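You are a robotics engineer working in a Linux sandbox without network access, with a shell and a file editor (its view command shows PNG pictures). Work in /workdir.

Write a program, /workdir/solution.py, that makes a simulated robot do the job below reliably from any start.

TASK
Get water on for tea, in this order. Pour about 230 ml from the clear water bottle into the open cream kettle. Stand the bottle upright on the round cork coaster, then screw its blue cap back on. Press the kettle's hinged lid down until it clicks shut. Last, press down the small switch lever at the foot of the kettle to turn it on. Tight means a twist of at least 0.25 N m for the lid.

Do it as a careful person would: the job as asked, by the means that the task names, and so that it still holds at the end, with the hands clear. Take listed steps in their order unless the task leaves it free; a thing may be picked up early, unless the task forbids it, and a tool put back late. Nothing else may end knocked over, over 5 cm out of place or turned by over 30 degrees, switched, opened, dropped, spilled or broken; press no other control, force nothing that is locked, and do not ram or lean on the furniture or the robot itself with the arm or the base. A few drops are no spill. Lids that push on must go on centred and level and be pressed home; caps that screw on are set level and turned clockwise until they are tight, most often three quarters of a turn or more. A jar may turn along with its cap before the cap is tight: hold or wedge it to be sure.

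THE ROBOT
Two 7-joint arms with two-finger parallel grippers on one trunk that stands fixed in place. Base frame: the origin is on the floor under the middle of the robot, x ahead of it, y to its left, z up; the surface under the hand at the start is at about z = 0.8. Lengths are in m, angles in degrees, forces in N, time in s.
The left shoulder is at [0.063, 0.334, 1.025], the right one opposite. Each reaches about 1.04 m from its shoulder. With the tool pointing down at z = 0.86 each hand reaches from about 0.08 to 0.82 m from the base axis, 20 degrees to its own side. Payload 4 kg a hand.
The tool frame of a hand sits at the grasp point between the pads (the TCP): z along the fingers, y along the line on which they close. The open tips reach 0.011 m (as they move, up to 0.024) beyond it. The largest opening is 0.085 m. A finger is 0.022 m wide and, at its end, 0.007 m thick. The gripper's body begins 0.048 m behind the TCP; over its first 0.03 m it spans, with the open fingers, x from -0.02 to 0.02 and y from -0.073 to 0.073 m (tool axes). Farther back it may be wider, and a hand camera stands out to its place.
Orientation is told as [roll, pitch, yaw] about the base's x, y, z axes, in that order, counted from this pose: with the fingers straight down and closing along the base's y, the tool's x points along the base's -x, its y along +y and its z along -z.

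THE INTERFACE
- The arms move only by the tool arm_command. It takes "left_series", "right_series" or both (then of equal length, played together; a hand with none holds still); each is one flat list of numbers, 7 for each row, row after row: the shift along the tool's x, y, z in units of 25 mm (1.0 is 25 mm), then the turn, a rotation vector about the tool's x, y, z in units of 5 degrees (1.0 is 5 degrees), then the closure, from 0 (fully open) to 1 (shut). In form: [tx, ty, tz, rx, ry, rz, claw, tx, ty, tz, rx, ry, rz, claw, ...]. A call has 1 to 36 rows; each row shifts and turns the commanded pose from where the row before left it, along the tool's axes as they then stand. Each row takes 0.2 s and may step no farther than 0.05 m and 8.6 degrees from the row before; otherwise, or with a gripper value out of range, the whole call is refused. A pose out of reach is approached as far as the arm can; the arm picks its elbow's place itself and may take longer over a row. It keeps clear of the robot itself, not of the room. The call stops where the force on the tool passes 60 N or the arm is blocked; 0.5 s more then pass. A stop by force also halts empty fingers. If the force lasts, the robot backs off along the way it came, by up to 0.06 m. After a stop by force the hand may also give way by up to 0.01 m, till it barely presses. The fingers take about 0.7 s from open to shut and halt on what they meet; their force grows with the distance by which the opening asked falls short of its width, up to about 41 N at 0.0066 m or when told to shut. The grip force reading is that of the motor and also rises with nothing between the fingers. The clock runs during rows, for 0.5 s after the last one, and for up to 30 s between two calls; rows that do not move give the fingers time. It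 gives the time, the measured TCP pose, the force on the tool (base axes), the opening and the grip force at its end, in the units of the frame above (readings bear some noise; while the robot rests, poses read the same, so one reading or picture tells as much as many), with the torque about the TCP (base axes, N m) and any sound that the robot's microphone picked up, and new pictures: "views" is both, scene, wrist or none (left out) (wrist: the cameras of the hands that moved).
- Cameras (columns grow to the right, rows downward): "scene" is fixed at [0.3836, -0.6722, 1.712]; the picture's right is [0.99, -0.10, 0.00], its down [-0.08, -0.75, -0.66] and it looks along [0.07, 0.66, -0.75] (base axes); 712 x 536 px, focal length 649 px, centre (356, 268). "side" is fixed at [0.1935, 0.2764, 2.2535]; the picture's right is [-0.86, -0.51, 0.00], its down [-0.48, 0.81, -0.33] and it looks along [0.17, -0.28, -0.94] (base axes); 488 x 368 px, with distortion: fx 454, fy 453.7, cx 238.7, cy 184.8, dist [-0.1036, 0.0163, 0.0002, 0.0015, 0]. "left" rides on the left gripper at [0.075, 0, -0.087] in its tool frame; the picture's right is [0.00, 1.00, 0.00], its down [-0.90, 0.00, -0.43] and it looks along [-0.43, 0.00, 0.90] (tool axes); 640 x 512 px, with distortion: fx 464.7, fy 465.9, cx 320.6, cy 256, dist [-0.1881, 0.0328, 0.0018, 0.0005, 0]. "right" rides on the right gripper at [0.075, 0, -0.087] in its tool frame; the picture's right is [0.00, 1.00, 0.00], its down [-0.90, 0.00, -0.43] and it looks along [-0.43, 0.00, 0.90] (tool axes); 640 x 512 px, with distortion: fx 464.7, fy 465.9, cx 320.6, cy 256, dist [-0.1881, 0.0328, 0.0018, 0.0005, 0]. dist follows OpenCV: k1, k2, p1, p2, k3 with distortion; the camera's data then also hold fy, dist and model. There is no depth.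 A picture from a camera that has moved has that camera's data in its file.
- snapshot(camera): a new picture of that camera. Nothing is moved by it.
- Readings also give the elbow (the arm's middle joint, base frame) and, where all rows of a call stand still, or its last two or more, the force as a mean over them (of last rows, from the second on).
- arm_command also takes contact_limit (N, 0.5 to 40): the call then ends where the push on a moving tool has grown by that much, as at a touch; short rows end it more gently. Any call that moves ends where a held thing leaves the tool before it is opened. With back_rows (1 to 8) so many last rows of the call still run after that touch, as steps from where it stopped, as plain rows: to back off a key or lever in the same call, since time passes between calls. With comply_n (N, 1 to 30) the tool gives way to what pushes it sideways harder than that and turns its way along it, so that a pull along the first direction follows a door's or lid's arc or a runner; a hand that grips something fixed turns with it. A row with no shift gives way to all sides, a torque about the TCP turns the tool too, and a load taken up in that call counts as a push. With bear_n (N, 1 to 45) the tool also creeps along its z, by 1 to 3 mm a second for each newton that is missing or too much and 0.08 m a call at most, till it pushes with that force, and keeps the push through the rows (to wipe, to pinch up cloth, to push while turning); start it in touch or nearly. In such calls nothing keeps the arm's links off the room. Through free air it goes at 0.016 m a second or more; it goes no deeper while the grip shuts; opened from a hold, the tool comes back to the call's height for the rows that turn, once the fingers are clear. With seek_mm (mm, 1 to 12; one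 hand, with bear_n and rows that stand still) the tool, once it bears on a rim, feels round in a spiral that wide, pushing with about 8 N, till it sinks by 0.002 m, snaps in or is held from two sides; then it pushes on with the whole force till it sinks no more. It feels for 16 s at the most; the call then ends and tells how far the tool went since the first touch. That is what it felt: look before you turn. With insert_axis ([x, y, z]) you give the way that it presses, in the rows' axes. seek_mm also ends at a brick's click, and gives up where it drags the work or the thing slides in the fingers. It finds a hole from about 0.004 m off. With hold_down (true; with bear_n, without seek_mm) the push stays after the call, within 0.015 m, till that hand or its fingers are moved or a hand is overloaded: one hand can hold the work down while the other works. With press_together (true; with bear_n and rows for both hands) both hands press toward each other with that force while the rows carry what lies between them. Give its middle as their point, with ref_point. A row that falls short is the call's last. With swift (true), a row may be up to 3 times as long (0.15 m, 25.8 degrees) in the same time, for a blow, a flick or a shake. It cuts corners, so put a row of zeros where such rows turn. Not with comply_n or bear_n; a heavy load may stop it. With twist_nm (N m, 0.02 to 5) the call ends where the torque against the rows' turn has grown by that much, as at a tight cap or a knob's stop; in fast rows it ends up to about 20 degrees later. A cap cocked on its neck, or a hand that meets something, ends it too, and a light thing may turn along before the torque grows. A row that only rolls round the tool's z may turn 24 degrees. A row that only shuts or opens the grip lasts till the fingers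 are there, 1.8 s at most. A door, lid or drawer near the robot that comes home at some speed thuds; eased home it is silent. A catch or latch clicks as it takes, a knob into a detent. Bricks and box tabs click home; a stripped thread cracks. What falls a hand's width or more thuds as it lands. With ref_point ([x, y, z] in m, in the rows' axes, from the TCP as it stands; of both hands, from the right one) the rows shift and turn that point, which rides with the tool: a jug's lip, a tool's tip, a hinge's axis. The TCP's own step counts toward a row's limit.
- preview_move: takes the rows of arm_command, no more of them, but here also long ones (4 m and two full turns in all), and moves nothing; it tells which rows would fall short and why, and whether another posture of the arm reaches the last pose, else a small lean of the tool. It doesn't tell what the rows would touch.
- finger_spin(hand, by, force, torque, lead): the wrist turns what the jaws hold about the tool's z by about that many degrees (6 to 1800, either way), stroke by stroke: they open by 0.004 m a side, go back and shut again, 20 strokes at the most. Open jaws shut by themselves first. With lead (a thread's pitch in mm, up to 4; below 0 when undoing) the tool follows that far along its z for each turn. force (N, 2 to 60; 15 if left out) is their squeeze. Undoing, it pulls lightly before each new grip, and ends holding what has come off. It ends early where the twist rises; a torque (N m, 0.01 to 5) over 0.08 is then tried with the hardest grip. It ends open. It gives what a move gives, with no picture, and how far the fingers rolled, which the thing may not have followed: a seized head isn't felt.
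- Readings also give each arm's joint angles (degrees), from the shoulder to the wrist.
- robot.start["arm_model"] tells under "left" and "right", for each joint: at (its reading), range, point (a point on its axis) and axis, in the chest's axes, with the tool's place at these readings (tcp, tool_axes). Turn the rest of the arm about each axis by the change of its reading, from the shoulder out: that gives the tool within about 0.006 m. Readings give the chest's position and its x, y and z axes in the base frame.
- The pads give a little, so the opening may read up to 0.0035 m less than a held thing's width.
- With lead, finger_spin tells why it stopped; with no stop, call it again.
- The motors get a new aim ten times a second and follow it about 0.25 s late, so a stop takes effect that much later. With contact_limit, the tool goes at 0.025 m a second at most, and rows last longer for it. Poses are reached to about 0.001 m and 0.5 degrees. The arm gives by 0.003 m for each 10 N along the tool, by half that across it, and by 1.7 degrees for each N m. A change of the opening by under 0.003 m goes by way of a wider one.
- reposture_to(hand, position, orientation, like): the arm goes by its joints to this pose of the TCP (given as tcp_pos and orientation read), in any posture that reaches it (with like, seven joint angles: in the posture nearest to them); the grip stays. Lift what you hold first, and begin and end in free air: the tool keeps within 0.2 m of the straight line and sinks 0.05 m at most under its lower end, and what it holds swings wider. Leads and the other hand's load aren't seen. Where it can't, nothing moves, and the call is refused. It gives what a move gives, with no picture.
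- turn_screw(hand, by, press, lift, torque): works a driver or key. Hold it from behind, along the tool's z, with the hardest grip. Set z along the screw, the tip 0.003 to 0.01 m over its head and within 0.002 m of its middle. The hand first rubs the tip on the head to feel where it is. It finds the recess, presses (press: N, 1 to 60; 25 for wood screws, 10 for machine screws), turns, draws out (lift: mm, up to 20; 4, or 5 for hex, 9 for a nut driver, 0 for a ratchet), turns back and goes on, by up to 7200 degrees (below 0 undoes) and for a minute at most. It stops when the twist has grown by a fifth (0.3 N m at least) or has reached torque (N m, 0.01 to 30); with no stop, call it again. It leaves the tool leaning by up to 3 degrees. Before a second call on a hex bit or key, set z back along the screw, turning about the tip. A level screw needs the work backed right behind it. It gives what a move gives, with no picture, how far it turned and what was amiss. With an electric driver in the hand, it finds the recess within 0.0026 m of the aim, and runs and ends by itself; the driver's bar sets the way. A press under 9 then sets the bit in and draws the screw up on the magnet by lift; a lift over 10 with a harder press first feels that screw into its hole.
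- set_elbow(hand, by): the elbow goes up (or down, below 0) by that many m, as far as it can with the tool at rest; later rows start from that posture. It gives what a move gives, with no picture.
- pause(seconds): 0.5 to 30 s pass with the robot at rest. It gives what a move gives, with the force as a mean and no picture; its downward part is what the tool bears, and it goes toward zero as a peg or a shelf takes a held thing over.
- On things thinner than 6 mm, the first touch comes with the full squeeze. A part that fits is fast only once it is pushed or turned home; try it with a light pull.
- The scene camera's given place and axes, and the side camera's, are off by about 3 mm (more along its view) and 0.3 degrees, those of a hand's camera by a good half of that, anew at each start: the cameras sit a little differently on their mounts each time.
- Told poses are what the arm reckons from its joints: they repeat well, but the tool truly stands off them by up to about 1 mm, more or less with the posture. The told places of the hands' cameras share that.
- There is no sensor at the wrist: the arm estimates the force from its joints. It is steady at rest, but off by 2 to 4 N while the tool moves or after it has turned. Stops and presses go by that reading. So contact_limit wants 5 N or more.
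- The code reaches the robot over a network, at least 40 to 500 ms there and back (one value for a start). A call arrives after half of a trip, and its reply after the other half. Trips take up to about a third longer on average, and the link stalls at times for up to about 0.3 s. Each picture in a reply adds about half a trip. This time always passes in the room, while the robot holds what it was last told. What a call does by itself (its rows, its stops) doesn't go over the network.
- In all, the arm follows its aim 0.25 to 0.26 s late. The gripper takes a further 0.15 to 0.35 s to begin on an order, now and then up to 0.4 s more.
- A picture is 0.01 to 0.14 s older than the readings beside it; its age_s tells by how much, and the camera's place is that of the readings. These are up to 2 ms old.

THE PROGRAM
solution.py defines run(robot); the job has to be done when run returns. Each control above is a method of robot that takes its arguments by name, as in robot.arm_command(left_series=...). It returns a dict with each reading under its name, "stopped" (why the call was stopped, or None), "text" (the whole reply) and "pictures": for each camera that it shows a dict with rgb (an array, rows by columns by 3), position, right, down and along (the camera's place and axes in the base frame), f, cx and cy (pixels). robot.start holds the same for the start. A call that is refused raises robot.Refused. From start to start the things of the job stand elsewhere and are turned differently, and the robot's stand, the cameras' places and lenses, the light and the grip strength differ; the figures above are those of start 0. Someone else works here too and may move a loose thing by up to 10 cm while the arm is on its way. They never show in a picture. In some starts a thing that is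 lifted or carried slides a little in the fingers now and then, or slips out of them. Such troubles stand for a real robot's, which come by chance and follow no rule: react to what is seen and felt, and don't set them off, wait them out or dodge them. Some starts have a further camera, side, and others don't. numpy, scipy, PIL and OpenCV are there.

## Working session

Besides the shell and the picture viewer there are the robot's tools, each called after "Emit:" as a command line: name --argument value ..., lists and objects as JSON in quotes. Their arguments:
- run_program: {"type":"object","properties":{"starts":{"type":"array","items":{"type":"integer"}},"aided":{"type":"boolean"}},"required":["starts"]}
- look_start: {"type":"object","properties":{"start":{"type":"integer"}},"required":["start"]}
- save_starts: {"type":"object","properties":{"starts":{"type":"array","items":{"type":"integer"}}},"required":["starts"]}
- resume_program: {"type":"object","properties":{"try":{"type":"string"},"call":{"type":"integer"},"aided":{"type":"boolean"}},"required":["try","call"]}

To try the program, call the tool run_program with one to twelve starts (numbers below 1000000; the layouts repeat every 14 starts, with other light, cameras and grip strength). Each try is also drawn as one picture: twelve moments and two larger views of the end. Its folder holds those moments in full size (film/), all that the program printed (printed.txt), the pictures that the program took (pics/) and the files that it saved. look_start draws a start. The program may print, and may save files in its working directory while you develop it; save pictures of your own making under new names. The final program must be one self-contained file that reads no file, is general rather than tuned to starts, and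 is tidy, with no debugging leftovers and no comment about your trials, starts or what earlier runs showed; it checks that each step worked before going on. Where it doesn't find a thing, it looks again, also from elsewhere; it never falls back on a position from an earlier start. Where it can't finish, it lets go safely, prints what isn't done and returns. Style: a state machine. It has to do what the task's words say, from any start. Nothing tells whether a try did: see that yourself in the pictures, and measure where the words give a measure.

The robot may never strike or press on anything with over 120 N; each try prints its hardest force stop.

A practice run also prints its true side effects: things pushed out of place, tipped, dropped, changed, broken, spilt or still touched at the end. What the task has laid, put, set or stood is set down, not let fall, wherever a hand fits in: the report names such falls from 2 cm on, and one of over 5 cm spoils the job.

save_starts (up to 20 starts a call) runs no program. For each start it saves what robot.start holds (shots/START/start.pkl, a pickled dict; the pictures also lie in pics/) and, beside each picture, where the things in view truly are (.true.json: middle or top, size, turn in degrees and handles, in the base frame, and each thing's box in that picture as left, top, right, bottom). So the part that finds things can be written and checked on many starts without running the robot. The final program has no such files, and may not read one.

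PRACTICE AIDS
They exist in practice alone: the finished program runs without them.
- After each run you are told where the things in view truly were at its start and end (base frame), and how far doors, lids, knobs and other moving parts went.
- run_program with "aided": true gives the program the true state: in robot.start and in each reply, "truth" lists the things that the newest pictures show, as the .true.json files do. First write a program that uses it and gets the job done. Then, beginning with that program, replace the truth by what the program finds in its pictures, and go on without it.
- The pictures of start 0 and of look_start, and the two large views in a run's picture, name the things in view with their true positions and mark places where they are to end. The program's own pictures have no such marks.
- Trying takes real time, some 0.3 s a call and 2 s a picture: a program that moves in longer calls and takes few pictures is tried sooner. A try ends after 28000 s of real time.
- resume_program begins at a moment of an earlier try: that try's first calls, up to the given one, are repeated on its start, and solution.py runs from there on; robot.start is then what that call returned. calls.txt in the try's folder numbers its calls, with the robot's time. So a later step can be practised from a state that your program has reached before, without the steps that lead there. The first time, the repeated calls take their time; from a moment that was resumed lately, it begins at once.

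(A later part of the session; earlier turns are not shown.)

```bash
cd /workdir; cat dev/src/f_job.py | sed -n 1,420p
```

```text
# ---------------------------------------------------------------- the job

SHUT, OPEN, CAP_OPEN = 1.0, 0.0, 0.42
FINGERTIP, FINGERTIP_EDGE = np.array([0.0, 0.0, 0.024]), np.array([-0.011, 0.0, 0.024])
BOTTLE_DIP, HOLDING_DIP, PRESS_DIP, CAPPING_HEADING, CARRY_Z = 30, 18, 62, 90, 1.13
GRIP_FRAME = aim(0, BOTTLE_DIP).T   # in the tool frame: z along the held bottle, x away from the hand
BOTTLE_IN_HAND = np.vstack([hand_spheres(0.06),
                            [(*GRIP_FRAME @ (z * UP), 0.033) for z in np.arange(-0.11, 0.03, 0.02)]])
CAREFULLY = {"step": 0.02, "swing": 4.0}
FEELING = {"step": 0.015, "swing": 4.0, "contact_limit": 12}
ATTEMPTS = 4


class State(Enum):
    START = "start"
    SURVEY = "survey"
    TAKE_BOTTLE = "take_bottle"
    POUR = "pour"
    STAND_BOTTLE = "stand_bottle"
    TAKE_CAP = "take_cap"
    SET_CAP = "set_cap"
    SCREW_CAP = "screw_cap"
    SHUT_LID = "shut_lid"
    SWITCH_ON = "switch_on"
    RECOVER = "recover"
    GIVE_UP = "give_up"


STEPS = {State.POUR: "pour the water",
         State.STAND_BOTTLE: "stand the bottle on the coaster",
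         State.SCREW_CAP: "screw the cap on",
         State.SHUT_LID: "shut the lid",
         State.SWITCH_ON: "switch the kettle on"}


class Job:
    """The states of the job. Each does one step, checks it and returns the next state."""

    def __init__(self, robot):
        self.robot = robot
        self.left, self.right = Hand(robot, "left"), Hand(robot, "right")
        self.done, self.setbacks = set(), Counter()
        self.clutter = self.bottle = self.cap = self.coaster = None
        self.kettle = self.kettle_heading = self.lid_is_open = None
        self.full_ml = self.slant = self.grip_width = self.ring_when_gripped = self.lean = self.slid = None
        self.cap_in_hand = self.cap_heading = None
        self.cap_is_in_thread = False

    def run(self, state=State.START):
        while state:
            try:
                state = getattr(self, state.value)()
            except (Setback, self.robot.Refused) as setback:
                print(f"{state.value}: {setback}")
                self.setbacks[state] += 1
                state = State.RECOVER if self.setbacks[state] < ATTEMPTS else State.GIVE_UP

    def next_state(self, *finished):
        self.done.update(finished)
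        step = next((step for step in STEPS if step not in self.done), None)
        if step in (State.POUR, State.STAND_BOTTLE) and not self.holds_bottle():
            return State.TAKE_BOTTLE
        return State.TAKE_CAP if step is State.SCREW_CAP else step

    # ---- shared means

    def ranked(self, ways, spheres, preferred):
        """The keys of the passable ways: by their room, and with like room, by nearness to the preferred key."""
        room = {key: self.clutter.clearance(way, spheres) for key, way in ways.items()}
        return sorted((key for key in ways if room[key] > -0.01),
                      key=lambda key: (-min(room[key] // 0.004, 3), abs(key - preferred)))

    def set_out(self, hand, ways, opening, preferred, sequel):
        """Takes an empty hand to the start of the best of these ways, and tells which that is."""
        keys = self.ranked(ways, hand_spheres(opening), preferred)[:8]
        for least in (0.3, -0.5):
            for key in keys:
                if hand.set_out(ways[key] + sequel(key), least):
                    return key
        raise Setback(f"the {hand.side} hand has no way there")

    def carrying_way(self, ways, preferred, sequel=lambda last: []):
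        """The key of the best of these ways for the held bottle."""
        hand = self.right
        keys = self.ranked(ways, BOTTLE_IN_HAND, preferred)[:4]
        require(keys, "there is no room for the bottle")
        ease = {key: hand.arm.ease(hand.joints, [hand.pose, *ways[key], *sequel(ways[key][-1])]) for key in keys}
        return max(keys, key=lambda key: min(ease[key], 0.3))

    def holds_bottle(self):
        return self.right.closure == SHUT and self.right.opening > 0.015

    def bottle_has_slipped(self):
        """The bottle narrows above the grip, so the fingers close as it slides down."""
        return self.right.opening < self.grip_width - 0.0035

    def holds_cap(self):
        return self.left.closure == SHUT and self.left.opening > 0.008

    # ---- survey

    def start(self):
        self.left.go_home(withdraw=False)
        self.right.go_home(withdraw=False)
        return State.SURVEY

    def sweep(self, hand, first_y):
        """A row of views of the table; after each survey that failed, from other places."""
        other = self.setbacks[State.SURVEY]
        views = []
        for i in range(5):
            place = [0.35 + 0.05 * (i % 2), first_y - (0.1 * i + 0.025 * other) * hand.outward, 1.34 - 0.015 * other]
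            hand.move(camera_pose(place, -5 * (i + 1) * hand.outward, 64.5 - 7 * (i % 2)))
            views.append(hand.look())
        hand.move(hand.home)
        return views

    def survey(self):
        sweeps = [self.sweep(self.right, -0.36), self.sweep(self.left, 0.44)]
        views = sweeps[0] + sweeps[1]
        self.clutter = Clutter(map_clutter(sweeps))
        self.kettle, self.kettle_heading, self.lid_is_open = find_kettle(views, TABLE_MIDDLE, TABLE_REACH)
        require(self.lid_is_open or State.POUR in self.done, "the kettle is not open")
        if State.SCREW_CAP not in self.done:
            self.cap = spot(cap_shape, views, 0, 0.004, 1, 0.67, "the cap")
            self.bottle = spot(ring_shape, views, RING_HEIGHT + COASTER_HEIGHT / 2, 0.003, 2, 0.27, "the bottle")
            if self.coaster is None or apart(self.bottle, self.coaster) > COASTER_RADIUS + BOTTLE_RADIUS / 2:
                self.coaster = spot(coaster_shape, views, 0, 0.006, 1, 0.45, "the coaster")
            self.bottle[2] += COASTER_HEIGHT * (apart(self.bottle, self.coaster) < COASTER_RADIUS)
            if apart(self.bottle, self.coaster) > ON_COASTER + 0.008:
                self.done.discard(State.STAND_BOTTLE)
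            self.clutter.remove(self.bottle, BOTTLE_RADIUS + 0.016, BOTTLE_HEIGHT + 0.02)
            self.clutter.remove(self.cap, CAP_RADIUS + 0.012, 0.05)
        return self.next_state()

    # ---- the bottle

    def close_on_bottle(self, eye, dip, offset, headings, preferred, sequel):
        """The right hand comes up to the bottle and grips it, guided by the camera of the hand given as its eye.

        Returns that camera's views, each in the frame of the bottle's foot.
        """
        hand = self.right
        aside = np.zeros(3) if eye is hand else np.array([0, -0.22, 0])

        def near(heading, back):
            axes = aim(heading, BOTTLE_DIP)
            return self.bottle + GRIP_HEIGHT * UP - back * axes[:, 2], axes

        def gripping(heading):
            return near(heading, 0)[0] + turn(UP, heading) @ offset, aim(heading, dip)

        def way(heading):
            start, axes = near(heading, 0.15)
            return [(on_lane(start) + aside, axes), (start + 0.1 * UP, axes), (start, axes), gripping(heading)]

        hand.grip(OPEN)
        heading = self.set_out(hand, {heading: way(heading) for heading in headings}, 0.085, preferred, sequel)
        hand.move(*way(heading)[1:3])
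        views = []
        for back in (0.07, 0.02, None):
            view = eye.look()
            seen = find_bottle(view, self.bottle, 0.03)
            require(apart(seen, self.bottle) < 0.02, "the bottle is no longer where it was")
            self.bottle = seen
            views.append(view.in_frame(seen, np.eye(3)))
            hand.move(near(heading, back) if back else gripping(heading), within=0.002, **FEELING)
        self.grip_width, self.lean, self.slid = hand.grip(SHUT), 0.0, 0.0
        require(0.052 < self.grip_width < 0.068, "the fingers did not close on the bottle")
        return views

    def in_grip(self, view):
        return view.in_frame(self.right.place, self.right.axes @ GRIP_FRAME)

    def look_at_held_bottle(self):
        """Notes how far the bottle has turned and slid in the fingers. Gives the view, and the ring in the grip."""
        require(not self.bottle_has_slipped(), "the bottle has slipped")
        view = self.right.look()
        lean, height = ring = find_held_ring(self.in_grip(view))
        change = ring - self.ring_when_gripped
        self.lean, self.slid = np.where(np.abs(change) > (5, 0.005), change * (1, -1), 0)
        return view, turn([0, 1, 0], lean) @ (height * UP)

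    def holding(self, foot, heading):
        """The pose of the right hand that has the held bottle upright with its foot there."""
        return foot + (GRIP_HEIGHT + self.slid) * UP, aim(heading, BOTTLE_DIP - self.lean)

    def take_bottle(self):
        hand = self.right
        self.lean = self.slid = 0.0

        def lifting(heading):
            return [self.holding(self.bottle + height * UP - back * level(heading), heading)
                    for height, back in ((0.015, 0.003), (0.15, 0.015), (CARRY_Z - TABLE_Z - GRIP_HEIGHT, 0.12))]

        def sequel(heading):
            way = lifting(heading) + ([] if State.POUR in self.done else self.pouring(-25, 0, 45, 90, 45, 0))
            way += self.way_to(self.coaster, 50, way[-1][0])
            return way + self.leaving(way[-1])

        views = self.close_on_bottle(hand, BOTTLE_DIP, np.zeros(3), range(-20, 65, 5), 15, sequel)
        if self.full_ml is None:
            surface = find(water_shape, views[:2], (LABEL_TOP + 0.03) * UP, (0, 0, 0.03), 0.001, 0.3, "the water")
            self.full_ml = volume_below(surface[2])
        self.ring_when_gripped = find_held_ring(self.in_grip(hand.look()))
        way = lifting(heading_of(hand.axes[:, 2]))
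        hand.move(way[0], step=0.005)
        require(not self.bottle_has_slipped(), "the bottle did not come along")
        hand.move(*way[1:], **CAREFULLY)
        self.look_at_held_bottle()
        return self.next_state()

    def pouring(self, slant, *tilts):
        """Poses that tilt the bottle toward the kettle, at a slant to its spout, the mouth over it once water runs.

        At first the camera faces the kettle. Then the fingers lie along the tilt's axis, so that the bottle's
        weight cannot turn it between the pads.
        """
        poses = []
        for tilt in tilts:
            heading = self.kettle_heading - 180 + np.interp(tilt, [0, 45], [-15, slant])
            place, axes = self.holding(-BOTTLE_HEIGHT * UP, heading + np.interp(tilt, [0, 45], [75, 90]))
            back = np.interp(tilt, [0, 45, 65], [0.17, 0.06, 0.018])
            height = KETTLE_HEIGHT + np.interp(tilt, [0, 45, 70, 88], [0.2, 0.165, 0.12, 0.1])
            tipped = turn(level(heading + 90), tilt)
            poses.append((self.kettle - back * level(heading) + height * UP + tipped @ place, tipped @ axes))
        return poses

    def tip_back(self):
        """Rights a tilted bottle along the way by which it was tilted."""
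        hand = self.right
        tilt = math.degrees(math.asin(min(abs(hand.axes[2, 1]), 1)))
        if tilt > 3:
            hand.move(*self.pouring(self.slant, *(less for less in (70, 65, 45, 20, 0) if less < tilt)), **CAREFULLY)

    def pour(self):
        """Tilts the bottle to where just the rest stays in it, so that pouring once more adds nothing."""
        hand, rest = self.right, self.full_ml - POUR_ML
        ways = {slant: self.pouring(slant, 0, 20, 45, 65, 80, 92) for slant in range(-35, 0, 10)}
        self.slant = self.carrying_way(ways, -25)
        hand.move(ways[self.slant][0], **CAREFULLY)
        view, _ = self.look_at_held_bottle()
        find(kettle_rim, [view], self.kettle, (0.012, 0.012, 0), 0.003, 0.35, "the kettle's rim",
             turn(UP, self.kettle_heading))
        tilt = tilt_that_keeps(rest)
        hand.move(*self.pouring(self.slant, 20, 45, 55, 65), step=0.02, swing=3.5)
        hand.move(*self.pouring(self.slant, *np.linspace(65, tilt, 6)[1:]), step=0.02, swing=0.6, within=0.002)
        hand.wait(16)
        self.tip_back()
        hand.wait(1)
        view, ring = self.look_at_held_bottle()
        expected = (height_of(rest) - GRIP_HEIGHT - self.slid) * UP
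        surface = find(water_shape, [self.in_grip(view)], expected, (0.03, 0.004, 0.02), 0.001, 0.48, "the low water")
        self.lean = math.degrees(math.atan2(*(ring - surface)[[0, 2]]))
        return self.next_state(State.POUR)

    def way_to(self, foot, heading, start):
        """The way of the held bottle from a place at carrying height to stand with its foot there."""
        place, axes = self.holding(foot + COASTER_HEIGHT * UP, heading)
        corner = np.array([min(place[0], LANE_X + 0.06), start[1], CARRY_Z])
        return [(corner, aim(heading / 2, BOTTLE_DIP)), (np.array([*place[:2], CARRY_Z]), axes), (place, axes)]

    def set_bottle_down(self):
        """Feels for the support from a height that allows for the bottle having slid down in the fingers."""
        hand = self.right
        allowance = np.interp(self.grip_width - hand.opening, [0, 0.015, 0.03], [0.025, 0.06, 0.085])
        place, axes = self.holding(self.bottle, heading_of(hand.axes[:, 2]))
        if hand.place[2] > place[2] + allowance + 0.005:
            hand.move((place + allowance * UP, axes), step=0.012, swing=3, within=0.002)
        for _ in range(4):
            before = hand.place[2]
            require(hand.touch((min(place[2] - before, 0) - 0.03) * UP, 6), "the bottle did not touch down")
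            if hand.place[2] > before - 0.002:
                break
        self.let_go_of_bottle()

    @staticmethod
    def leaving(grip):
        """The way of the opened hand off the standing bottle and out to the lane."""
        place, axes = grip
        clear = place - 0.08 * aim(heading_of(axes[:, 2]), BOTTLE_DIP)[:, 2]
        return [(clear, axes), *way_out(clear, axes)]

    def let_go_of_bottle(self):
        self.right.grip(OPEN)
        self.right.move(self.leaving(self.right.pose)[0], step=0.015)

    def coaster_stays(self):
        seen = find(coaster_shape, [self.left.look()], self.coaster, (0.13, 0.13, 0), 0.006, 0.4, "the coaster")
        shift, self.coaster = apart(seen, self.coaster), seen
        return shift < 0.01

    def bring_over_coaster(self):
        """Carries the bottle to just above the coaster, or tells that the coaster has been moved meanwhile."""
        hand = self.right
        ways = {heading: self.way_to(self.coaster, heading, hand.place) for heading in range(20, 80, 10)}
        heading = self.carrying_way(ways, 50, self.leaving)
        hand.move(*ways[heading][:2], **CAREFULLY)
        if not self.coaster_stays():
            return False
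        if self.bottle_has_slipped():
            return True
        hand.move(self.holding(self.coaster + 0.07 * UP, heading), step=0.012)
        if self.coaster_stays():
            return True
        hand.move(ways[heading][1], **CAREFULLY)
        return False

    def stand_bottle(self):
        hand, eye = self.right, self.left
        require(eye.set_out([looking_at(self.coaster + 0.05 * UP, -50, 50, 0.48)]), "the coaster cannot be watched")
        self.coaster_stays()
        require(any(self.bring_over_coaster() for _ in range(ATTEMPTS)), "the coaster does not stay put")
        self.bottle = self.coaster + COASTER_HEIGHT * UP
        self.set_bottle_down()
        self.bottle = find_bottle(eye.look(), self.bottle, 0.05)
        require(self.coaster_stays() and apart(self.bottle, self.coaster) < ON_COASTER, "the bottle is off the coaster")
        hand.go_home()
        eye.go_home()
        return self.next_state(State.STAND_BOTTLE)

    # ---- the cap

    def take_cap(self):
        hand = self.left
        rim = level(np.arange(0, 360, 10))
        self.clutter.add(np.vstack([self.bottle + BOTTLE_RADIUS * rim + 0.15 * UP,
                                    self.bottle + RING_RADIUS * rim + BOTTLE_HEIGHT * UP]))

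        def at(heading, height):
            return self.cap + height * UP, aim(heading, 90)

        def way(heading):
            front = np.array([LANE_X, self.cap[1], UNDER_SHELF_Z + 0.03])
            return [(front, aim(heading / 2, 90)), at(heading, UNDER_SHELF_Z - TABLE_Z), at(heading, CAP_GRIP_HEIGHT)]

        def sequel(heading):
            return [at(heading, UNDER_SHELF_Z - TABLE_Z), *self.way_of_cap(heading)]

        hand.grip(CAP_OPEN)
        heading = self.set_out(hand, {heading: way(heading) for heading in range(-190, 130, 10)}, 0.05, -120, sequel)
        self.clutter.remove(self.bottle, BOTTLE_RADIUS + 0.002, BOTTLE_HEIGHT + 0.02)
        hand.move(way(heading)[1])
        for height in (0.13, 0.06, CAP_GRIP_HEIGHT, None):
            seen = find(cap_shape, [hand.look()], self.cap, (0.03, 0.03, 0), 0.004, 0.6, "the cap")
            require(apart(seen, self.cap) < 0.012, "the cap is no longer where it was")
            self.cap = seen
            if height or not hand.is_at(at(heading, CAP_GRIP_HEIGHT), 0.002):
                hand.move(at(heading, height or CAP_GRIP_HEIGHT), within=0.0015, **FEELING)
        if not 0.027 < hand.grip(SHUT) < 0.036:
            hand.grip(CAP_OPEN)
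            raise Setback("the fingers did not close on the cap")
        self.cap_in_hand, self.cap_heading = hand.in_tool(self.cap), heading
        hand.move(at(heading, CAP_GRIP_HEIGHT + 0.012), step=0.005)
        hand.move(at(heading, UNDER_SHELF_Z - TABLE_Z), step=0.025)
        require(self.holds_cap(), "the cap did not come along")
        return State.SET_CAP

    def look_at_held_cap(self):
        hand = self.left
        require(self.holds_cap(), "the cap has left the fingers")
        view = hand.look()
        cap = find(cap_shape, [view], hand.in_room(self.cap_in_hand), (0.012, 0.012, 0), 0.002, 0.55, "the held cap")
        self.cap_in_hand = hand.in_tool(cap)
        return view

    def way_of_cap(self, heading):
        """From above the cap's place, with the left hand at that heading, to above the bottle."""
        start, end = (np.array([*place[:2], UNDER_SHELF_Z]) for place in (self.cap, self.bottle))
        return [((start + end) / 2, aim((heading + CAPPING_HEADING) / 2, 90)),
                (end - 0.02 * level(CAPPING_HEADING), aim(CAPPING_HEADING, 90))]

    def hold_bottle(self):
        """The right hand grips the standing bottle and draws it back by what that grip pushed it."""
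        hand, eye = self.right, self.left
        self.close_on_bottle(eye, HOLDING_DIP, np.array([-0.005, 0, -0.007]), range(30, 75, 5), 50,
                             lambda heading: self.leaving((self.bottle + GRIP_HEIGHT * UP, aim(heading, HOLDING_DIP))))
        pushed = find_bottle(eye.look(), self.bottle, 0.015) - self.bottle
        hand.move((hand.place - pushed * GRIP_HEIGHT / RING_HEIGHT, hand.axes), within=0.001)

    def lower_cap(self, place):
        """Lowers the held cap toward a place till it touches."""
        hand, axes = self.left, aim(CAPPING_HEADING, 90)
        hand.move((place + 0.012 * UP - axes @ self.cap_in_hand, axes), step=0.01, within=0.001)
        require(hand.touch(-0.028 * UP, 5), "the cap did not touch the neck")

    def cap_over_lip(self):
        return self.left.in_room(self.cap_in_hand)[2] - self.bottle[2] - BOTTLE_HEIGHT

    def set_cap(self):
        """A picture gives the line of sight to the held cap; a touch on the lip, off its middle, gives its height."""
        hand = self.left
        hand.move(*self.way_of_cap(self.cap_heading), step=0.025)
        self.hold_bottle()
        self.bottle = find_bottle(self.look_at_held_cap(), self.bottle, 0.015)
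        lip, sight = self.bottle + BOTTLE_HEIGHT * UP, self.cap_in_hand - CAMERA_MOUNT
        self.lower_cap(lip + 0.008 * level(CAPPING_HEADING))
        slid = self.cap_over_lip()
        self.cap_in_hand += sight * slid / sight[2]
        self.lower_cap(lip)
        for feeling_round in ({}, {"seek_mm": 5}):
            if self.cap_over_lip() > -CAP_SINKS:
                hand.hold_still(5, bear_n=8, **feeling_round)
        require(self.holds_cap(), "the cap has left the fingers")
        require(self.cap_over_lip() < -CAP_SINKS, "the cap has not sunk over the neck")
        if abs(slid) > 0.0025:
            hand.grip(CAP_OPEN)
            hand.shift(-slid * UP)
            require(hand.grip(SHUT) > 0.027 and hand.touch(-0.006 * UP, 5), "the cap is not on the neck")
        return State.SCREW_CAP

    def screw_cap(self):
        hand, turned, is_tight = self.left, 0, False
        self.cap_is_in_thread = True
        while not is_tight and turned < 1000:
            reply = hand.order("finger_spin", hand="left", by=360, force=20, torque=CAP_TORQUE, lead=CAP_LEAD)
            is_tight = "torque" in (reply["stopped"] or "")
            require(is_tight or not reply["stopped"], f"the turning was stopped: {reply['stopped']}")
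            turned += abs(reply["fingers rolled"]) if is_tight else 360
```

```bash
cd /workdir; sed -n 420,560p dev/src/f_job.py; cat dev/src/e_hand.py
```

```text
            turned += abs(reply["fingers rolled"]) if is_tight else 360
        require(is_tight, "the cap does not get tight")
        require(turned > 170, "the cap is cocked")
        self.cap_is_in_thread = False
        hand.grip(CAP_OPEN)
        hand.shift((UNDER_SHELF_Z - hand.place[2]) * UP)
        require(is_capped(hand.look(), self.bottle), "the cap is not on the bottle")
        self.done.add(State.SCREW_CAP)
        self.let_go_of_bottle()
        hand.go_home()
        self.right.go_home()
        return self.next_state()

    # ---- the kettle

    def of_kettle(self, point):
        return self.kettle + turn(UP, self.kettle_heading) @ point

    def look_at_kettle(self):
        hand, views = self.right, []
        hand.grip(OPEN)
        for heading in (25, -5):
            hand.move(looking_at(self.kettle + 0.1 * UP, heading, 62, 0.45))
            views.append(hand.look())
        self.kettle, self.kettle_heading, self.lid_is_open = find_kettle(views, self.kettle, (0.12, 0.12, 0))

    def shut_lid(self):
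        """The shut fingers push the lid over from behind, then press on its knob."""
        hand = self.right
        self.look_at_kettle()

        def behind_lid(slant, angle, gap):
            axes = aim(self.kettle_heading + slant, PRESS_DIP)
            return self.of_kettle(LID_HINGE + turn([0, -1, 0], angle) @ [0.107, 0, gap]) - axes @ FINGERTIP, axes

        def way(slant):
            start, axes = behind_lid(slant, LID_OPEN, 0.045)
            return [(on_lane(start), axes), (np.array([*start[:2], LANE_Z - 0.02]), axes), (start, axes)]

        def push(slant):
            return [behind_lid(slant, angle, 0.012 if angle > 30 else 0.02) for angle in (LID_OPEN, 70, 55, 40, 25, 12)]

        hand.grip(SHUT)
        clicks = hand.clicks
        slant = self.set_out(hand, {slant: way(slant) for slant in (-20, -40, -60)}, 0, -40, push)
        hand.move(*way(slant)[1:])
        hand.move(*push(slant), step=0.008, swing=3)
        for force in (10, 20):
            hand.move((self.of_kettle(LID_KNOB + 0.012 * UP) - hand.axes @ FINGERTIP_EDGE, hand.axes), step=0.01)
            require(hand.touch(-0.025 * UP, force), "the lid's knob was not felt")
            if hand.clicks > clicks:
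                break
        hand.shift(0.04 * UP)
        require(hand.clicks > clicks or not self.lid_is_open, "the lid did not click")
        hand.go_home()
        self.look_at_kettle()
        require(not self.lid_is_open, "the lid is still open")
        return self.next_state(State.SHUT_LID)

    def switch_on(self):
        hand = self.right
        paddle = self.of_kettle(SWITCH_RADIUS * level(SWITCH_HEADING) + SWITCH_HEIGHT * UP)
        axes = aim(self.kettle_heading + SWITCH_HEADING - 155, PRESS_DIP)

        def above(height):
            return paddle + height * UP - axes @ FINGERTIP_EDGE, axes

        watch = (above(0.27)[0] - 0.03 * level(heading_of(axes[:, 2])), axes)
        hand.grip(SHUT)
        require(hand.set_out([(np.array([*watch[0][:2], 1.15]), axes), watch, above(0)]), "the switch is out of reach")
        hand.move(watch)
        if not is_lit(hand.look(), paddle):
            hand.move(above(0.05), above(0.008), step=0.02, within=0.002)
            hand.touch(-0.02 * UP, 8)
            hand.move(above(0.05), watch)
            require(is_lit(hand.look(), paddle), "the switch's lamp is not lit")
        self.done.add(State.SWITCH_ON)
        hand.go_home()
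        return self.next_state()

    # ---- setbacks

    def unscrew_cap(self):
        hand = self.left
        self.cap_is_in_thread = False
        hand.order("finger_spin", hand="left", by=-540, force=20, torque=2 * CAP_TORQUE, lead=-CAP_LEAD)
        hand.grip(SHUT)
        if hand.touch(0.015 * UP, 10):
            hand.grip(CAP_OPEN)

    def put_bottle_back(self):
        hand = self.right
        self.tip_back()
        if apart(hand.place, self.bottle) > 0.03:
            hand.shift(max(CARRY_Z - hand.place[2], 0) * UP)
            ways = {heading: self.way_to(self.bottle, heading, hand.place) for heading in range(-20, 80, 10)}
            hand.move(*ways[self.carrying_way(ways, 15)][:2], **CAREFULLY)
        self.set_bottle_down()

    def put_cap_back(self):
        hand, axes = self.left, aim(self.cap_heading, 90)
        above = np.array([*self.cap[:2], UNDER_SHELF_Z])
        way = [(on_lane(above), axes), (np.array([*on_lane(above)[:2], UNDER_SHELF_Z + 0.02]), axes), (above, axes),
               (self.cap + (CAP_GRIP_HEIGHT + 0.015) * UP, axes)]
        require(hand.set_out(way), "the left hand has no way back")
        hand.move(*way[1:])
        hand.touch(-0.02 * UP, 6)
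        hand.grip(CAP_OPEN)

    def clear_hands(self):
        """Sets down whatever is held and takes both hands home, empty."""
        if self.cap_is_in_thread:
            self.unscrew_cap()
        self.left.go_home()
        if self.holds_bottle():
            self.put_bottle_back()
        self.right.go_home()
        if self.holds_cap():
            self.put_cap_back()
            self.left.go_home()
        for hand in (self.left, self.right):
            hand.grip(OPEN)

    def recover(self):
        self.clear_hands()
        return State.SURVEY

    def give_up(self):
        try:
            self.clear_hands()
        except (Setback, self.robot.Refused) as setback:
            print(f"The hands could not be cleared: {setback}")
        print("Not done:", "; ".join(words for step, words in STEPS.items() if step not in self.done) or "nothing")
        return None


def run(robot):
    Job(robot).run()

# ---------------------------------------------------------------- the arms

class Arm:
    """An arm's joints, to foresee its postures: it follows the rows with the least joint motion."""

    def __init__(self, start, side):
        model, chest = start["arm_model"][side], np.array(start["chest position"])
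        self.at, self.range = np.array(model["at"]), np.array(model["range"])
        self.points, self.directions = np.array(model["point"]) + chest, np.array(model["axis"])
        self.tcp, self.tool = np.array(model["tcp"]) + chest, np.array(model["tool_axes"]).T

    def step(self, joints, pose):
        """Steps the joints toward a pose. Also gives the elbow's place and the miss before that step."""
        axes, shift, points, directions = np.eye(3), np.zeros(3), [], []
        turns = Rotation.from_rotvec(self.directions * (joints - self.at)[:, None], degrees=True).as_matrix()
        for point, direction, rotation in zip(self.points, self.directions, turns):
            points.append(axes @ point + shift)
            directions.append(axes @ direction)
            shift, axes = shift + axes @ (point - rotation @ point), axes @ rotation
        tcp = axes @ self.tcp + shift
        miss = np.r_[pose[0] - tcp, 0.3 * Rotation.from_matrix(pose[1] @ (axes @ self.tool).T).as_rotvec()]
        effect = np.hstack([np.cross(directions, tcp - np.array(points)), 0.3 * np.array(directions)])
        change = np.degrees(effect @ np.linalg.solve(effect.T @ effect + 1e-5 * np.eye(6), miss))
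        return joints + change / max(1, np.abs(change).max() / 15), points[3], np.linalg.norm(miss)

    def ease(self, joints, poses):
        """1 if the arm follows the poses off its joints' ends, its elbow bent, high and clear; below 0 if hardly."""
        ease = 1.0
        for pose in along(poses, 0.02, 4):
            joints, elbow, miss = self.step(self.step(joints, pose)[0], pose)
            spare = min((joints - self.range[:, 0]).min(), (self.range[:, 1] - joints).min())
            ease = min(ease, spare / 10, (joints[3] - 15) / 20, 2 - miss / 0.015, (elbow[2] - 1.05) / 0.2,
                       (elbow[1] - ELBOW_MIN_Y) / 0.08, (apart(elbow, MAST) - 0.15) / 0.05)
            if ease < -1:
                break
        return ease

    def postures(self, pose):
        """Postures for a pose, with the elbow leaning either way and the wrist bent either way."""
        heading = heading_of(pose[0] - 0.31 * pose[1][:, 2] - self.points[1])
        for lean in (0, -30, 30, -60, 60):
            joints = np.array([heading + lean, 25, lean, 100, 0, 45, 0])
            for _ in range(25):
                joints = self.step(joints, pose)[0]
            for posture in (joints, joints * [1, 1, 1, 1, 1, -1, 1] + [0, 0, 0, 0, 180, 0, 180]):
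                yield (posture + 180) % 360 - 180


class Hand:
    """One arm, moved through poses: pairs of the TCP's place and the tool's axes in the base frame."""

    def __init__(self, robot, side):
        self.robot, self.side, self.arm = robot, side, Arm(robot.start, side)
        self.outward = 1 if side == "left" else -1
        self.home = (np.array([LANE_X, 0.09 + 0.45 * self.outward, LANE_Z]), aim(15 + 15 * self.outward, 40))
        self.closure, self.clicks = 0.0, 0
        self.note(robot.start)

    def note(self, reply):
        self.place = np.array(reply[f"{self.side}_tcp_pos"], float)
        orientation = Rotation.from_euler("xyz", reply[f"{self.side}_orientation"], degrees=True)
        self.axes = orientation.as_matrix() @ FINGERS_DOWN
        self.joints = np.array(reply[f"{self.side}_joint angles"], float)
        self.opening, self.clock = reply[f"{self.side}_gripper_width"], reply["clock"]
        self.clicks += any("heard" in line and "click" in line for line in reply.get("text", "").splitlines())
        return reply

    def order(self, control, **arguments):
        """Calls a control and notes the readings. After a refusal they are read anew, as the arm may have moved."""
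        try:
            return self.note(getattr(self.robot, control)(**arguments))
        except self.robot.Refused:
            self.note(self.robot.pause(seconds=0.5))
            raise

    @property
    def pose(self):
        return self.place, self.axes

    def in_tool(self, point):
        return self.axes.T @ (point - self.place)

    def in_room(self, point):
        return self.place + self.axes @ point

    def is_at(self, pose, tolerance):
        return (np.linalg.norm(pose[0] - self.place) < tolerance
                and np.linalg.norm(turn_between(self.axes, pose[1])) < 400 * tolerance)

    def _series(self, poses, step, swing):
        way, rows = along([self.pose, *poses], step, swing), []
        for last, pose in zip(way, way[1:]):
            rows += [*(last[1].T @ (pose[0] - last[0]) / 0.025), *(turn_between(last[1], pose[1]) / 5), self.closure]
        return [float(value) for value in rows]

    def _play(self, series, **limits):
        """Plays rows and tells why they were stopped, if they were."""
        for first in range(0, len(series), 36 * 7):
            part = {f"{self.side}_series": series[first:first + 36 * 7]}
            stopped = self.order("arm_command", **part, **limits)["stopped"]
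            if stopped:
                return stopped
        return None

    def move(self, *poses, step=0.035, swing=7.0, within=0.006, **limits):
        """Goes through the poses in free air and makes sure of the last one."""
        for _ in range(3):
            stopped = self._play(self._series(poses, step, swing), **limits)
            require(not stopped, f"the {self.side} hand was stopped: {stopped}")
            if self.is_at(poses[-1], within):
                return
            require(self.is_at(poses[-1], 0.02), f"the {self.side} hand fell short of its aim")
            poses = poses[-1:]
        require(self.is_at(poses[-1], 0.008), f"the {self.side} hand fell short of its aim")

    def shift(self, by, step=0.015):
        self.move((self.place + by, self.axes), step=step)

    def touch(self, shift, force):
        """Shifts slowly till the push has grown by that force, and tells whether it did."""
        return bool(self._play(self._series([(self.place + shift, self.axes)], 0.002, 1), contact_limit=force))

    def hold_still(self, rows, **limits):
        return self._play(([0.0] * 6 + [self.closure]) * rows, **limits)

    def grip(self, closure):
        self.closure = closure
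        self.hold_still(1)
        return self.opening

    def wait(self, seconds):
        end = self.clock + seconds
        while self.clock < end - 0.5:
            self.order("pause", seconds=min(end - self.clock, 2))

    def look(self):
        return View(self.robot.snapshot(camera=self.side)["pictures"][self.side], self.opening)

    def take_posture(self, pose, joints):
        orientation = Rotation.from_matrix(pose[1] @ FINGERS_DOWN).as_euler("xyz", degrees=True)
        self.order("reposture_to", hand=self.side, position=pose[0].tolist(), orientation=orientation.tolist(),
                   like=[float(angle) for angle in joints])
        require(self.is_at(pose, 0.02), f"the {self.side} arm did not take its posture")

    def set_out(self, way, least=-0.5):
        """Goes along the lane to a way's first pose, in a posture that follows that way with that ease, if any does."""
        present = self.arm.ease(self.joints, [self.pose, *way])
        if present < 0.7:
            postures = [(self.arm.ease(joints, way), joints) for joints in self.arm.postures(way[0])]
            for ease, joints in sorted(postures, key=lambda entry: -entry[0]):
                if ease > max(present + 0.1, least):
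                    with contextlib.suppress(self.robot.Refused):
                        self.take_posture(way[0], joints)
                        return True
        if present > least:
            self.move(way[0])
        return present > least

    def go_home(self, withdraw=True):
        """Leaves the long way to the arm's own planner, from farther along the lane if it finds none."""
        if withdraw and not self.is_at(self.home, 0.02):
            self.move(*way_out(*self.pose))
        for _ in range(4):
            with contextlib.suppress(self.robot.Refused):
                return self.take_posture(self.home, HOME_POSTURE)
            self.shift(np.clip(self.home[0] - self.place, -0.1, 0.1), step=0.03)
            self.order("set_elbow", hand=self.side, by=0.2)
        raise Setback(f"the {self.side} arm has no way home")
```

```bash
cd /workdir; cat dev/src/a_geometry.py dev/src/b_view.py
```

```text
"""Get water on for tea: pour, stand the bottle on its coaster, cap it, shut the kettle, switch it on.

run() steps through the states of Job. The things are found in the pictures of the two hand cameras
by their known shapes and colours; whatever else stands on the table is mapped by stereo and avoided.
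Lengths are in m, angles in degrees, volumes in ml.
"""
import contextlib
import copy
import math
from collections import Counter
from enum import Enum
from functools import cached_property

import cv2
import numpy as np
from scipy.spatial import cKDTree
from scipy.spatial.transform import Rotation

# ---------------------------------------------------------------- the things

POUR_ML = 230
CAP_TORQUE, CAP_LEAD = 0.5, 2.7   # N m, and mm a turn

TABLE_Z = 0.8
TABLE_MIDDLE, TABLE_REACH = np.array([0.61, 0.075, TABLE_Z]), (0.35, 0.6, 0)
LANE_X, LANE_Z = 0.42, 1.22   # the hands cross the room here, above the things and in front of the wall shelf
UNDER_SHELF_Z = 1.08          # the highest that a hand pointing down may be beyond the lane
ELBOW_MIN_Y = -0.56           # keeps the right elbow off the side wall
MAST = (-0.09, 0.0)           # the robot's own, between its arms
HOME_POSTURE = (0, -27, 0, 113, 0, 44, 0)

BOTTLE_RADIUS, BOTTLE_HEIGHT, GRIP_HEIGHT = 0.032, 0.213, 0.135
BOTTLE_INSIDE = ([0.0015, 0.008, 0.133, 0.14, 0.192, 0.213], [0.025, 0.0305, 0.0305, 0.0295, 0.0115, 0.011])
RING_RADIUS, RING_HEIGHT, LABEL_TOP = 0.0156, 0.201, 0.12
CAP_RADIUS, CAP_HEIGHT, CAP_GRIP_HEIGHT, CAP_SEAT_HEIGHT = 0.0153, 0.012, 0.026, 0.204
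CAP_SINKS = 0.004   # at least, from lying on the lip to sitting on the thread
COASTER_RADIUS, COASTER_HEIGHT, ON_COASTER = 0.05, 0.006, 0.014

# The kettle's frame: on the table under its axis, x toward the spout, z up.
KETTLE_HEIGHT = 0.21
LID_HINGE, LID_OPEN = np.array([-0.064, 0.0, 0.215]), 82
LID_KNOB = np.array([0.011, 0.0, 0.243])
SWITCH_HEADING, SWITCH_RADIUS, SWITCH_HEIGHT = 120, 0.116, 0.042


class Setback(Exception):
    """A step did not come out as it should."""


def require(condition, complaint):
    if not condition:
        raise Setback(complaint)


# ---------------------------------------------------------------- geometry

UP = np.array([0.0, 0.0, 1.0])
FINGERS_DOWN = np.diag([-1.0, 1.0, -1.0])
CAMERA_MOUNT = np.array([0.075, 0.0, -0.087])
CAMERA_PITCH = 25.5


def turn(axis, degrees):
    return Rotation.from_rotvec(np.radians(degrees) * np.asarray(axis, float)).as_matrix()


def turn_between(axes, other):
    """The rotation vector, in degrees and in the first frame, that leads to the second."""
    return Rotation.from_matrix(axes.T @ other).as_rotvec(degrees=True)


def level(heading):
    """The level unit vector (or vectors) of a heading; 0 is ahead, 90 is to the left."""
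    angle = np.radians(heading)
    return np.stack([np.cos(angle), np.sin(angle), np.zeros_like(angle)], axis=-1)


def heading_of(vector):
    return math.degrees(math.atan2(vector[1], vector[0]))


def aim(heading, dip):
    """Tool axes with the fingers pointing along a heading, dipped below level, and the camera on top."""
    sin, cos = math.sin(math.radians(dip)), math.cos(math.radians(dip))
    along, top = cos * level(heading) - sin * UP, sin * level(heading) + cos * UP
    return np.column_stack([top, np.cross(along, top), along])


def camera_pose(place, heading, dip):
    """The tool pose that puts the hand's camera at a place, looking along a heading and dip."""
    axes = aim(heading, dip - CAMERA_PITCH)
    return np.asarray(place, float) - axes @ CAMERA_MOUNT, axes


def looking_at(target, heading, dip, distance):
    return camera_pose(target - distance * aim(heading, dip)[:, 2], heading, dip)


def along(poses, step, swing):
    """The straight ways from pose to pose, as poses at most a step and a swing apart."""
    way = [poses[0]]
    for start, end in zip(poses, poses[1:]):
        shift, rotation = end[0] - start[0], turn_between(start[1], end[1])
        count = max(1, math.ceil(max(np.linalg.norm(shift) / step, np.linalg.norm(rotation) / swing)))
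        way += [(start[0] + share * shift, start[1] @ turn(rotation, share))
                for share in np.arange(1, count + 1) / count]
    return way


def on_lane(place):
    return np.array([min(place[0], LANE_X), place[1], LANE_Z])


def way_out(place, axes):
    """The way by which a hand backs off, rises out of whatever is near and comes forward to the lane."""
    back = place - 0.02 * axes[:, 2]
    above = np.array([*back[:2], max(back[2], UNDER_SHELF_Z if axes[2, 2] < -0.8 else 1.16)])
    front = np.array([*on_lane(above)[:2], above[2]])
    return [(stop, axes) for stop in (back, above, front, on_lane(above))]


def apart(place, other):
    """The level distance between two places."""
    return math.hypot(place[0] - other[0], place[1] - other[1])


def hand_spheres(opening):
    """Spheres (x, y, z, radius) in the tool frame that cover a hand with that finger opening."""
    reach = np.interp(opening, [0.03, 0.06, 0.085], [0.024, 0.02, 0.011])
    knuckle = np.interp(opening, [0.03, 0.085], [0.052, 0.06])
    pad = opening / 2 + 0.005
    spheres = [(0, 0, z, 0.04) for z in (-0.09, -0.12, -0.15)]
    spheres += [(0, 0, z, 0.048) for z in np.arange(-0.18, -0.36, -0.03)]
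    spheres += [(-0.037, 0, -0.1, 0.022), (0.08, 0, -0.1, 0.021)]
    for side in (-1, 1):
        spheres += [(x, side * pad, reach - z, 0.007) for x in (-0.005, 0.005) for z in (0.006, 0.018, 0.03)]
        spheres += [(0, side * (pad + 0.008), reach - 0.042, 0.016), (0, side * knuckle, -0.055, 0.017),
                    (0, side * knuckle, -0.075, 0.017), (0.055, side * 0.026, -0.148, 0.022)]
    return np.array(spheres)


# ---------------------------------------------------------------- water

SLICE = 0.0002
SLICE_HEIGHTS = np.arange(BOTTLE_INSIDE[0][0], BOTTLE_HEIGHT, SLICE)
SLICE_RADII = np.interp(SLICE_HEIGHTS, *BOTTLE_INSIDE)
SLICE_VOLUMES = np.cumsum(1e6 * SLICE * math.pi * SLICE_RADII ** 2)
LIP_HEAD = 0.0018   # how far the water stands over the lip when its flow has died down


def volume_below(height):
    """The water in the upright bottle when it stands that high."""
    return float(np.interp(height, SLICE_HEIGHTS, SLICE_VOLUMES))


def height_of(volume):
    return float(np.interp(volume, SLICE_VOLUMES, SLICE_HEIGHTS))


def tilt_that_keeps(volume):
    """The tilt at which the bottle has all but stopped running with that much left in it."""
    tilts = np.arange(100.0, 55.0, -0.25)
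    angles = np.radians(tilts)[:, None]
    depth = (LIP_HEAD + (BOTTLE_HEIGHT - SLICE_HEIGHTS) * np.cos(angles)) / np.sin(angles)
    chord = np.clip((SLICE_RADII[-1] - depth) / SLICE_RADII, -1, 1)
    kept = 1e6 * SLICE * (SLICE_RADII ** 2 * (np.arccos(chord) - chord * np.sqrt(1 - chord ** 2))).sum(axis=1)
    return float(np.interp(volume, kept, tilts))


# ---------------------------------------------------------------- pictures

class View:
    """A picture of a hand's camera, with the means to look up points of the room in it."""

    def __init__(self, picture, opening):
        self.rgb = np.asarray(picture["rgb"], np.float32)
        self.origin = np.array(picture["position"], float)
        self.axes = Rotation.from_matrix(np.column_stack([picture[k] for k in ("right", "down", "along")])).as_matrix()
        self.focal = np.array([picture["f"], picture.get("fy", picture["f"])], float)
        self.centre = np.array([picture["cx"], picture["cy"]], float)
        self.dist = np.array(picture.get("dist", [0] * 5), float)
        self.free = self._not_fingers(opening)

    def _not_fingers(self, opening):
        tool_to_camera = np.array([[0, 1, 0], [-1, 0, 0], [0, 0, 1]]) @ turn([0, 1, 0], CAMERA_PITCH)
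        free = np.ones(self.rgb.shape[:2], np.float32)
        for *centre, radius in hand_spheres(opening):
            local = tool_to_camera @ (centre - CAMERA_MOUNT)
            if centre[2] > -0.06:
                column, row = self._pixels(local)
                cv2.circle(free, (int(column), int(row)), int(1.2 * self.focal[0] * radius / local[2]), 0, -1)
        return free

    def _pixels(self, local):
        x, y = (local[..., i] / np.maximum(local[..., 2], 1e-6) for i in (0, 1))
        k1, k2, p1, p2, k3 = self.dist
        r2 = np.minimum(x * x + y * y, 1.5)
        gain = 1 + r2 * (k1 + r2 * (k2 + r2 * k3))
        bent = np.stack([x * gain + 2 * p1 * x * y + p2 * (r2 + 2 * x * x),
                         y * gain + 2 * p2 * x * y + p1 * (r2 + 2 * y * y)], axis=-1)
        return np.clip(bent * self.focal + self.centre, -1e4, 1e4)

    def in_frame(self, origin, axes):
        """The same picture for points told in another frame."""
        view = copy.copy(self)
        view.origin, view.axes = axes.T @ (self.origin - origin), axes.T @ self.axes
        return view

    def project(self, points):
        return self._pixels((np.asarray(points) - self.origin) @ self.axes)

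    def sample(self, channel, points):
        """A channel's values where the points are seen; NaN outside the picture or behind the fingers."""
        pixels = self.project(points).astype(np.float32)
        grid = pixels.reshape(len(pixels), -1, 2)
        values = cv2.remap(channel, grid, None, cv2.INTER_LINEAR)
        seen = cv2.remap(self.free, grid, None, cv2.INTER_LINEAR) > 0.99
        return np.where(seen, values, np.nan).reshape(pixels.shape[:-1])

    @cached_property
    def logs(self):
        return np.log(cv2.GaussianBlur(self.rgb, (0, 0), 0.7) + 8)

    @cached_property
    def light(self):
        return self.logs.mean(axis=2)

    @cached_property
    def blue(self):
        return self.logs[..., 2] - (self.logs[..., 0] + self.logs[..., 1]) / 2

    @cached_property
    def cork(self):
        return cv2.GaussianBlur(self.light / 2 - self.blue, (0, 0), 1.0)

    @cached_property
    def soft(self):
        return cv2.GaussianBlur(self.light, (0, 0), 0.8)

    @cached_property
    def cool(self):
        return cv2.GaussianBlur(self.logs[..., 2] - self.logs[..., 0], (0, 0), 0.8)
```

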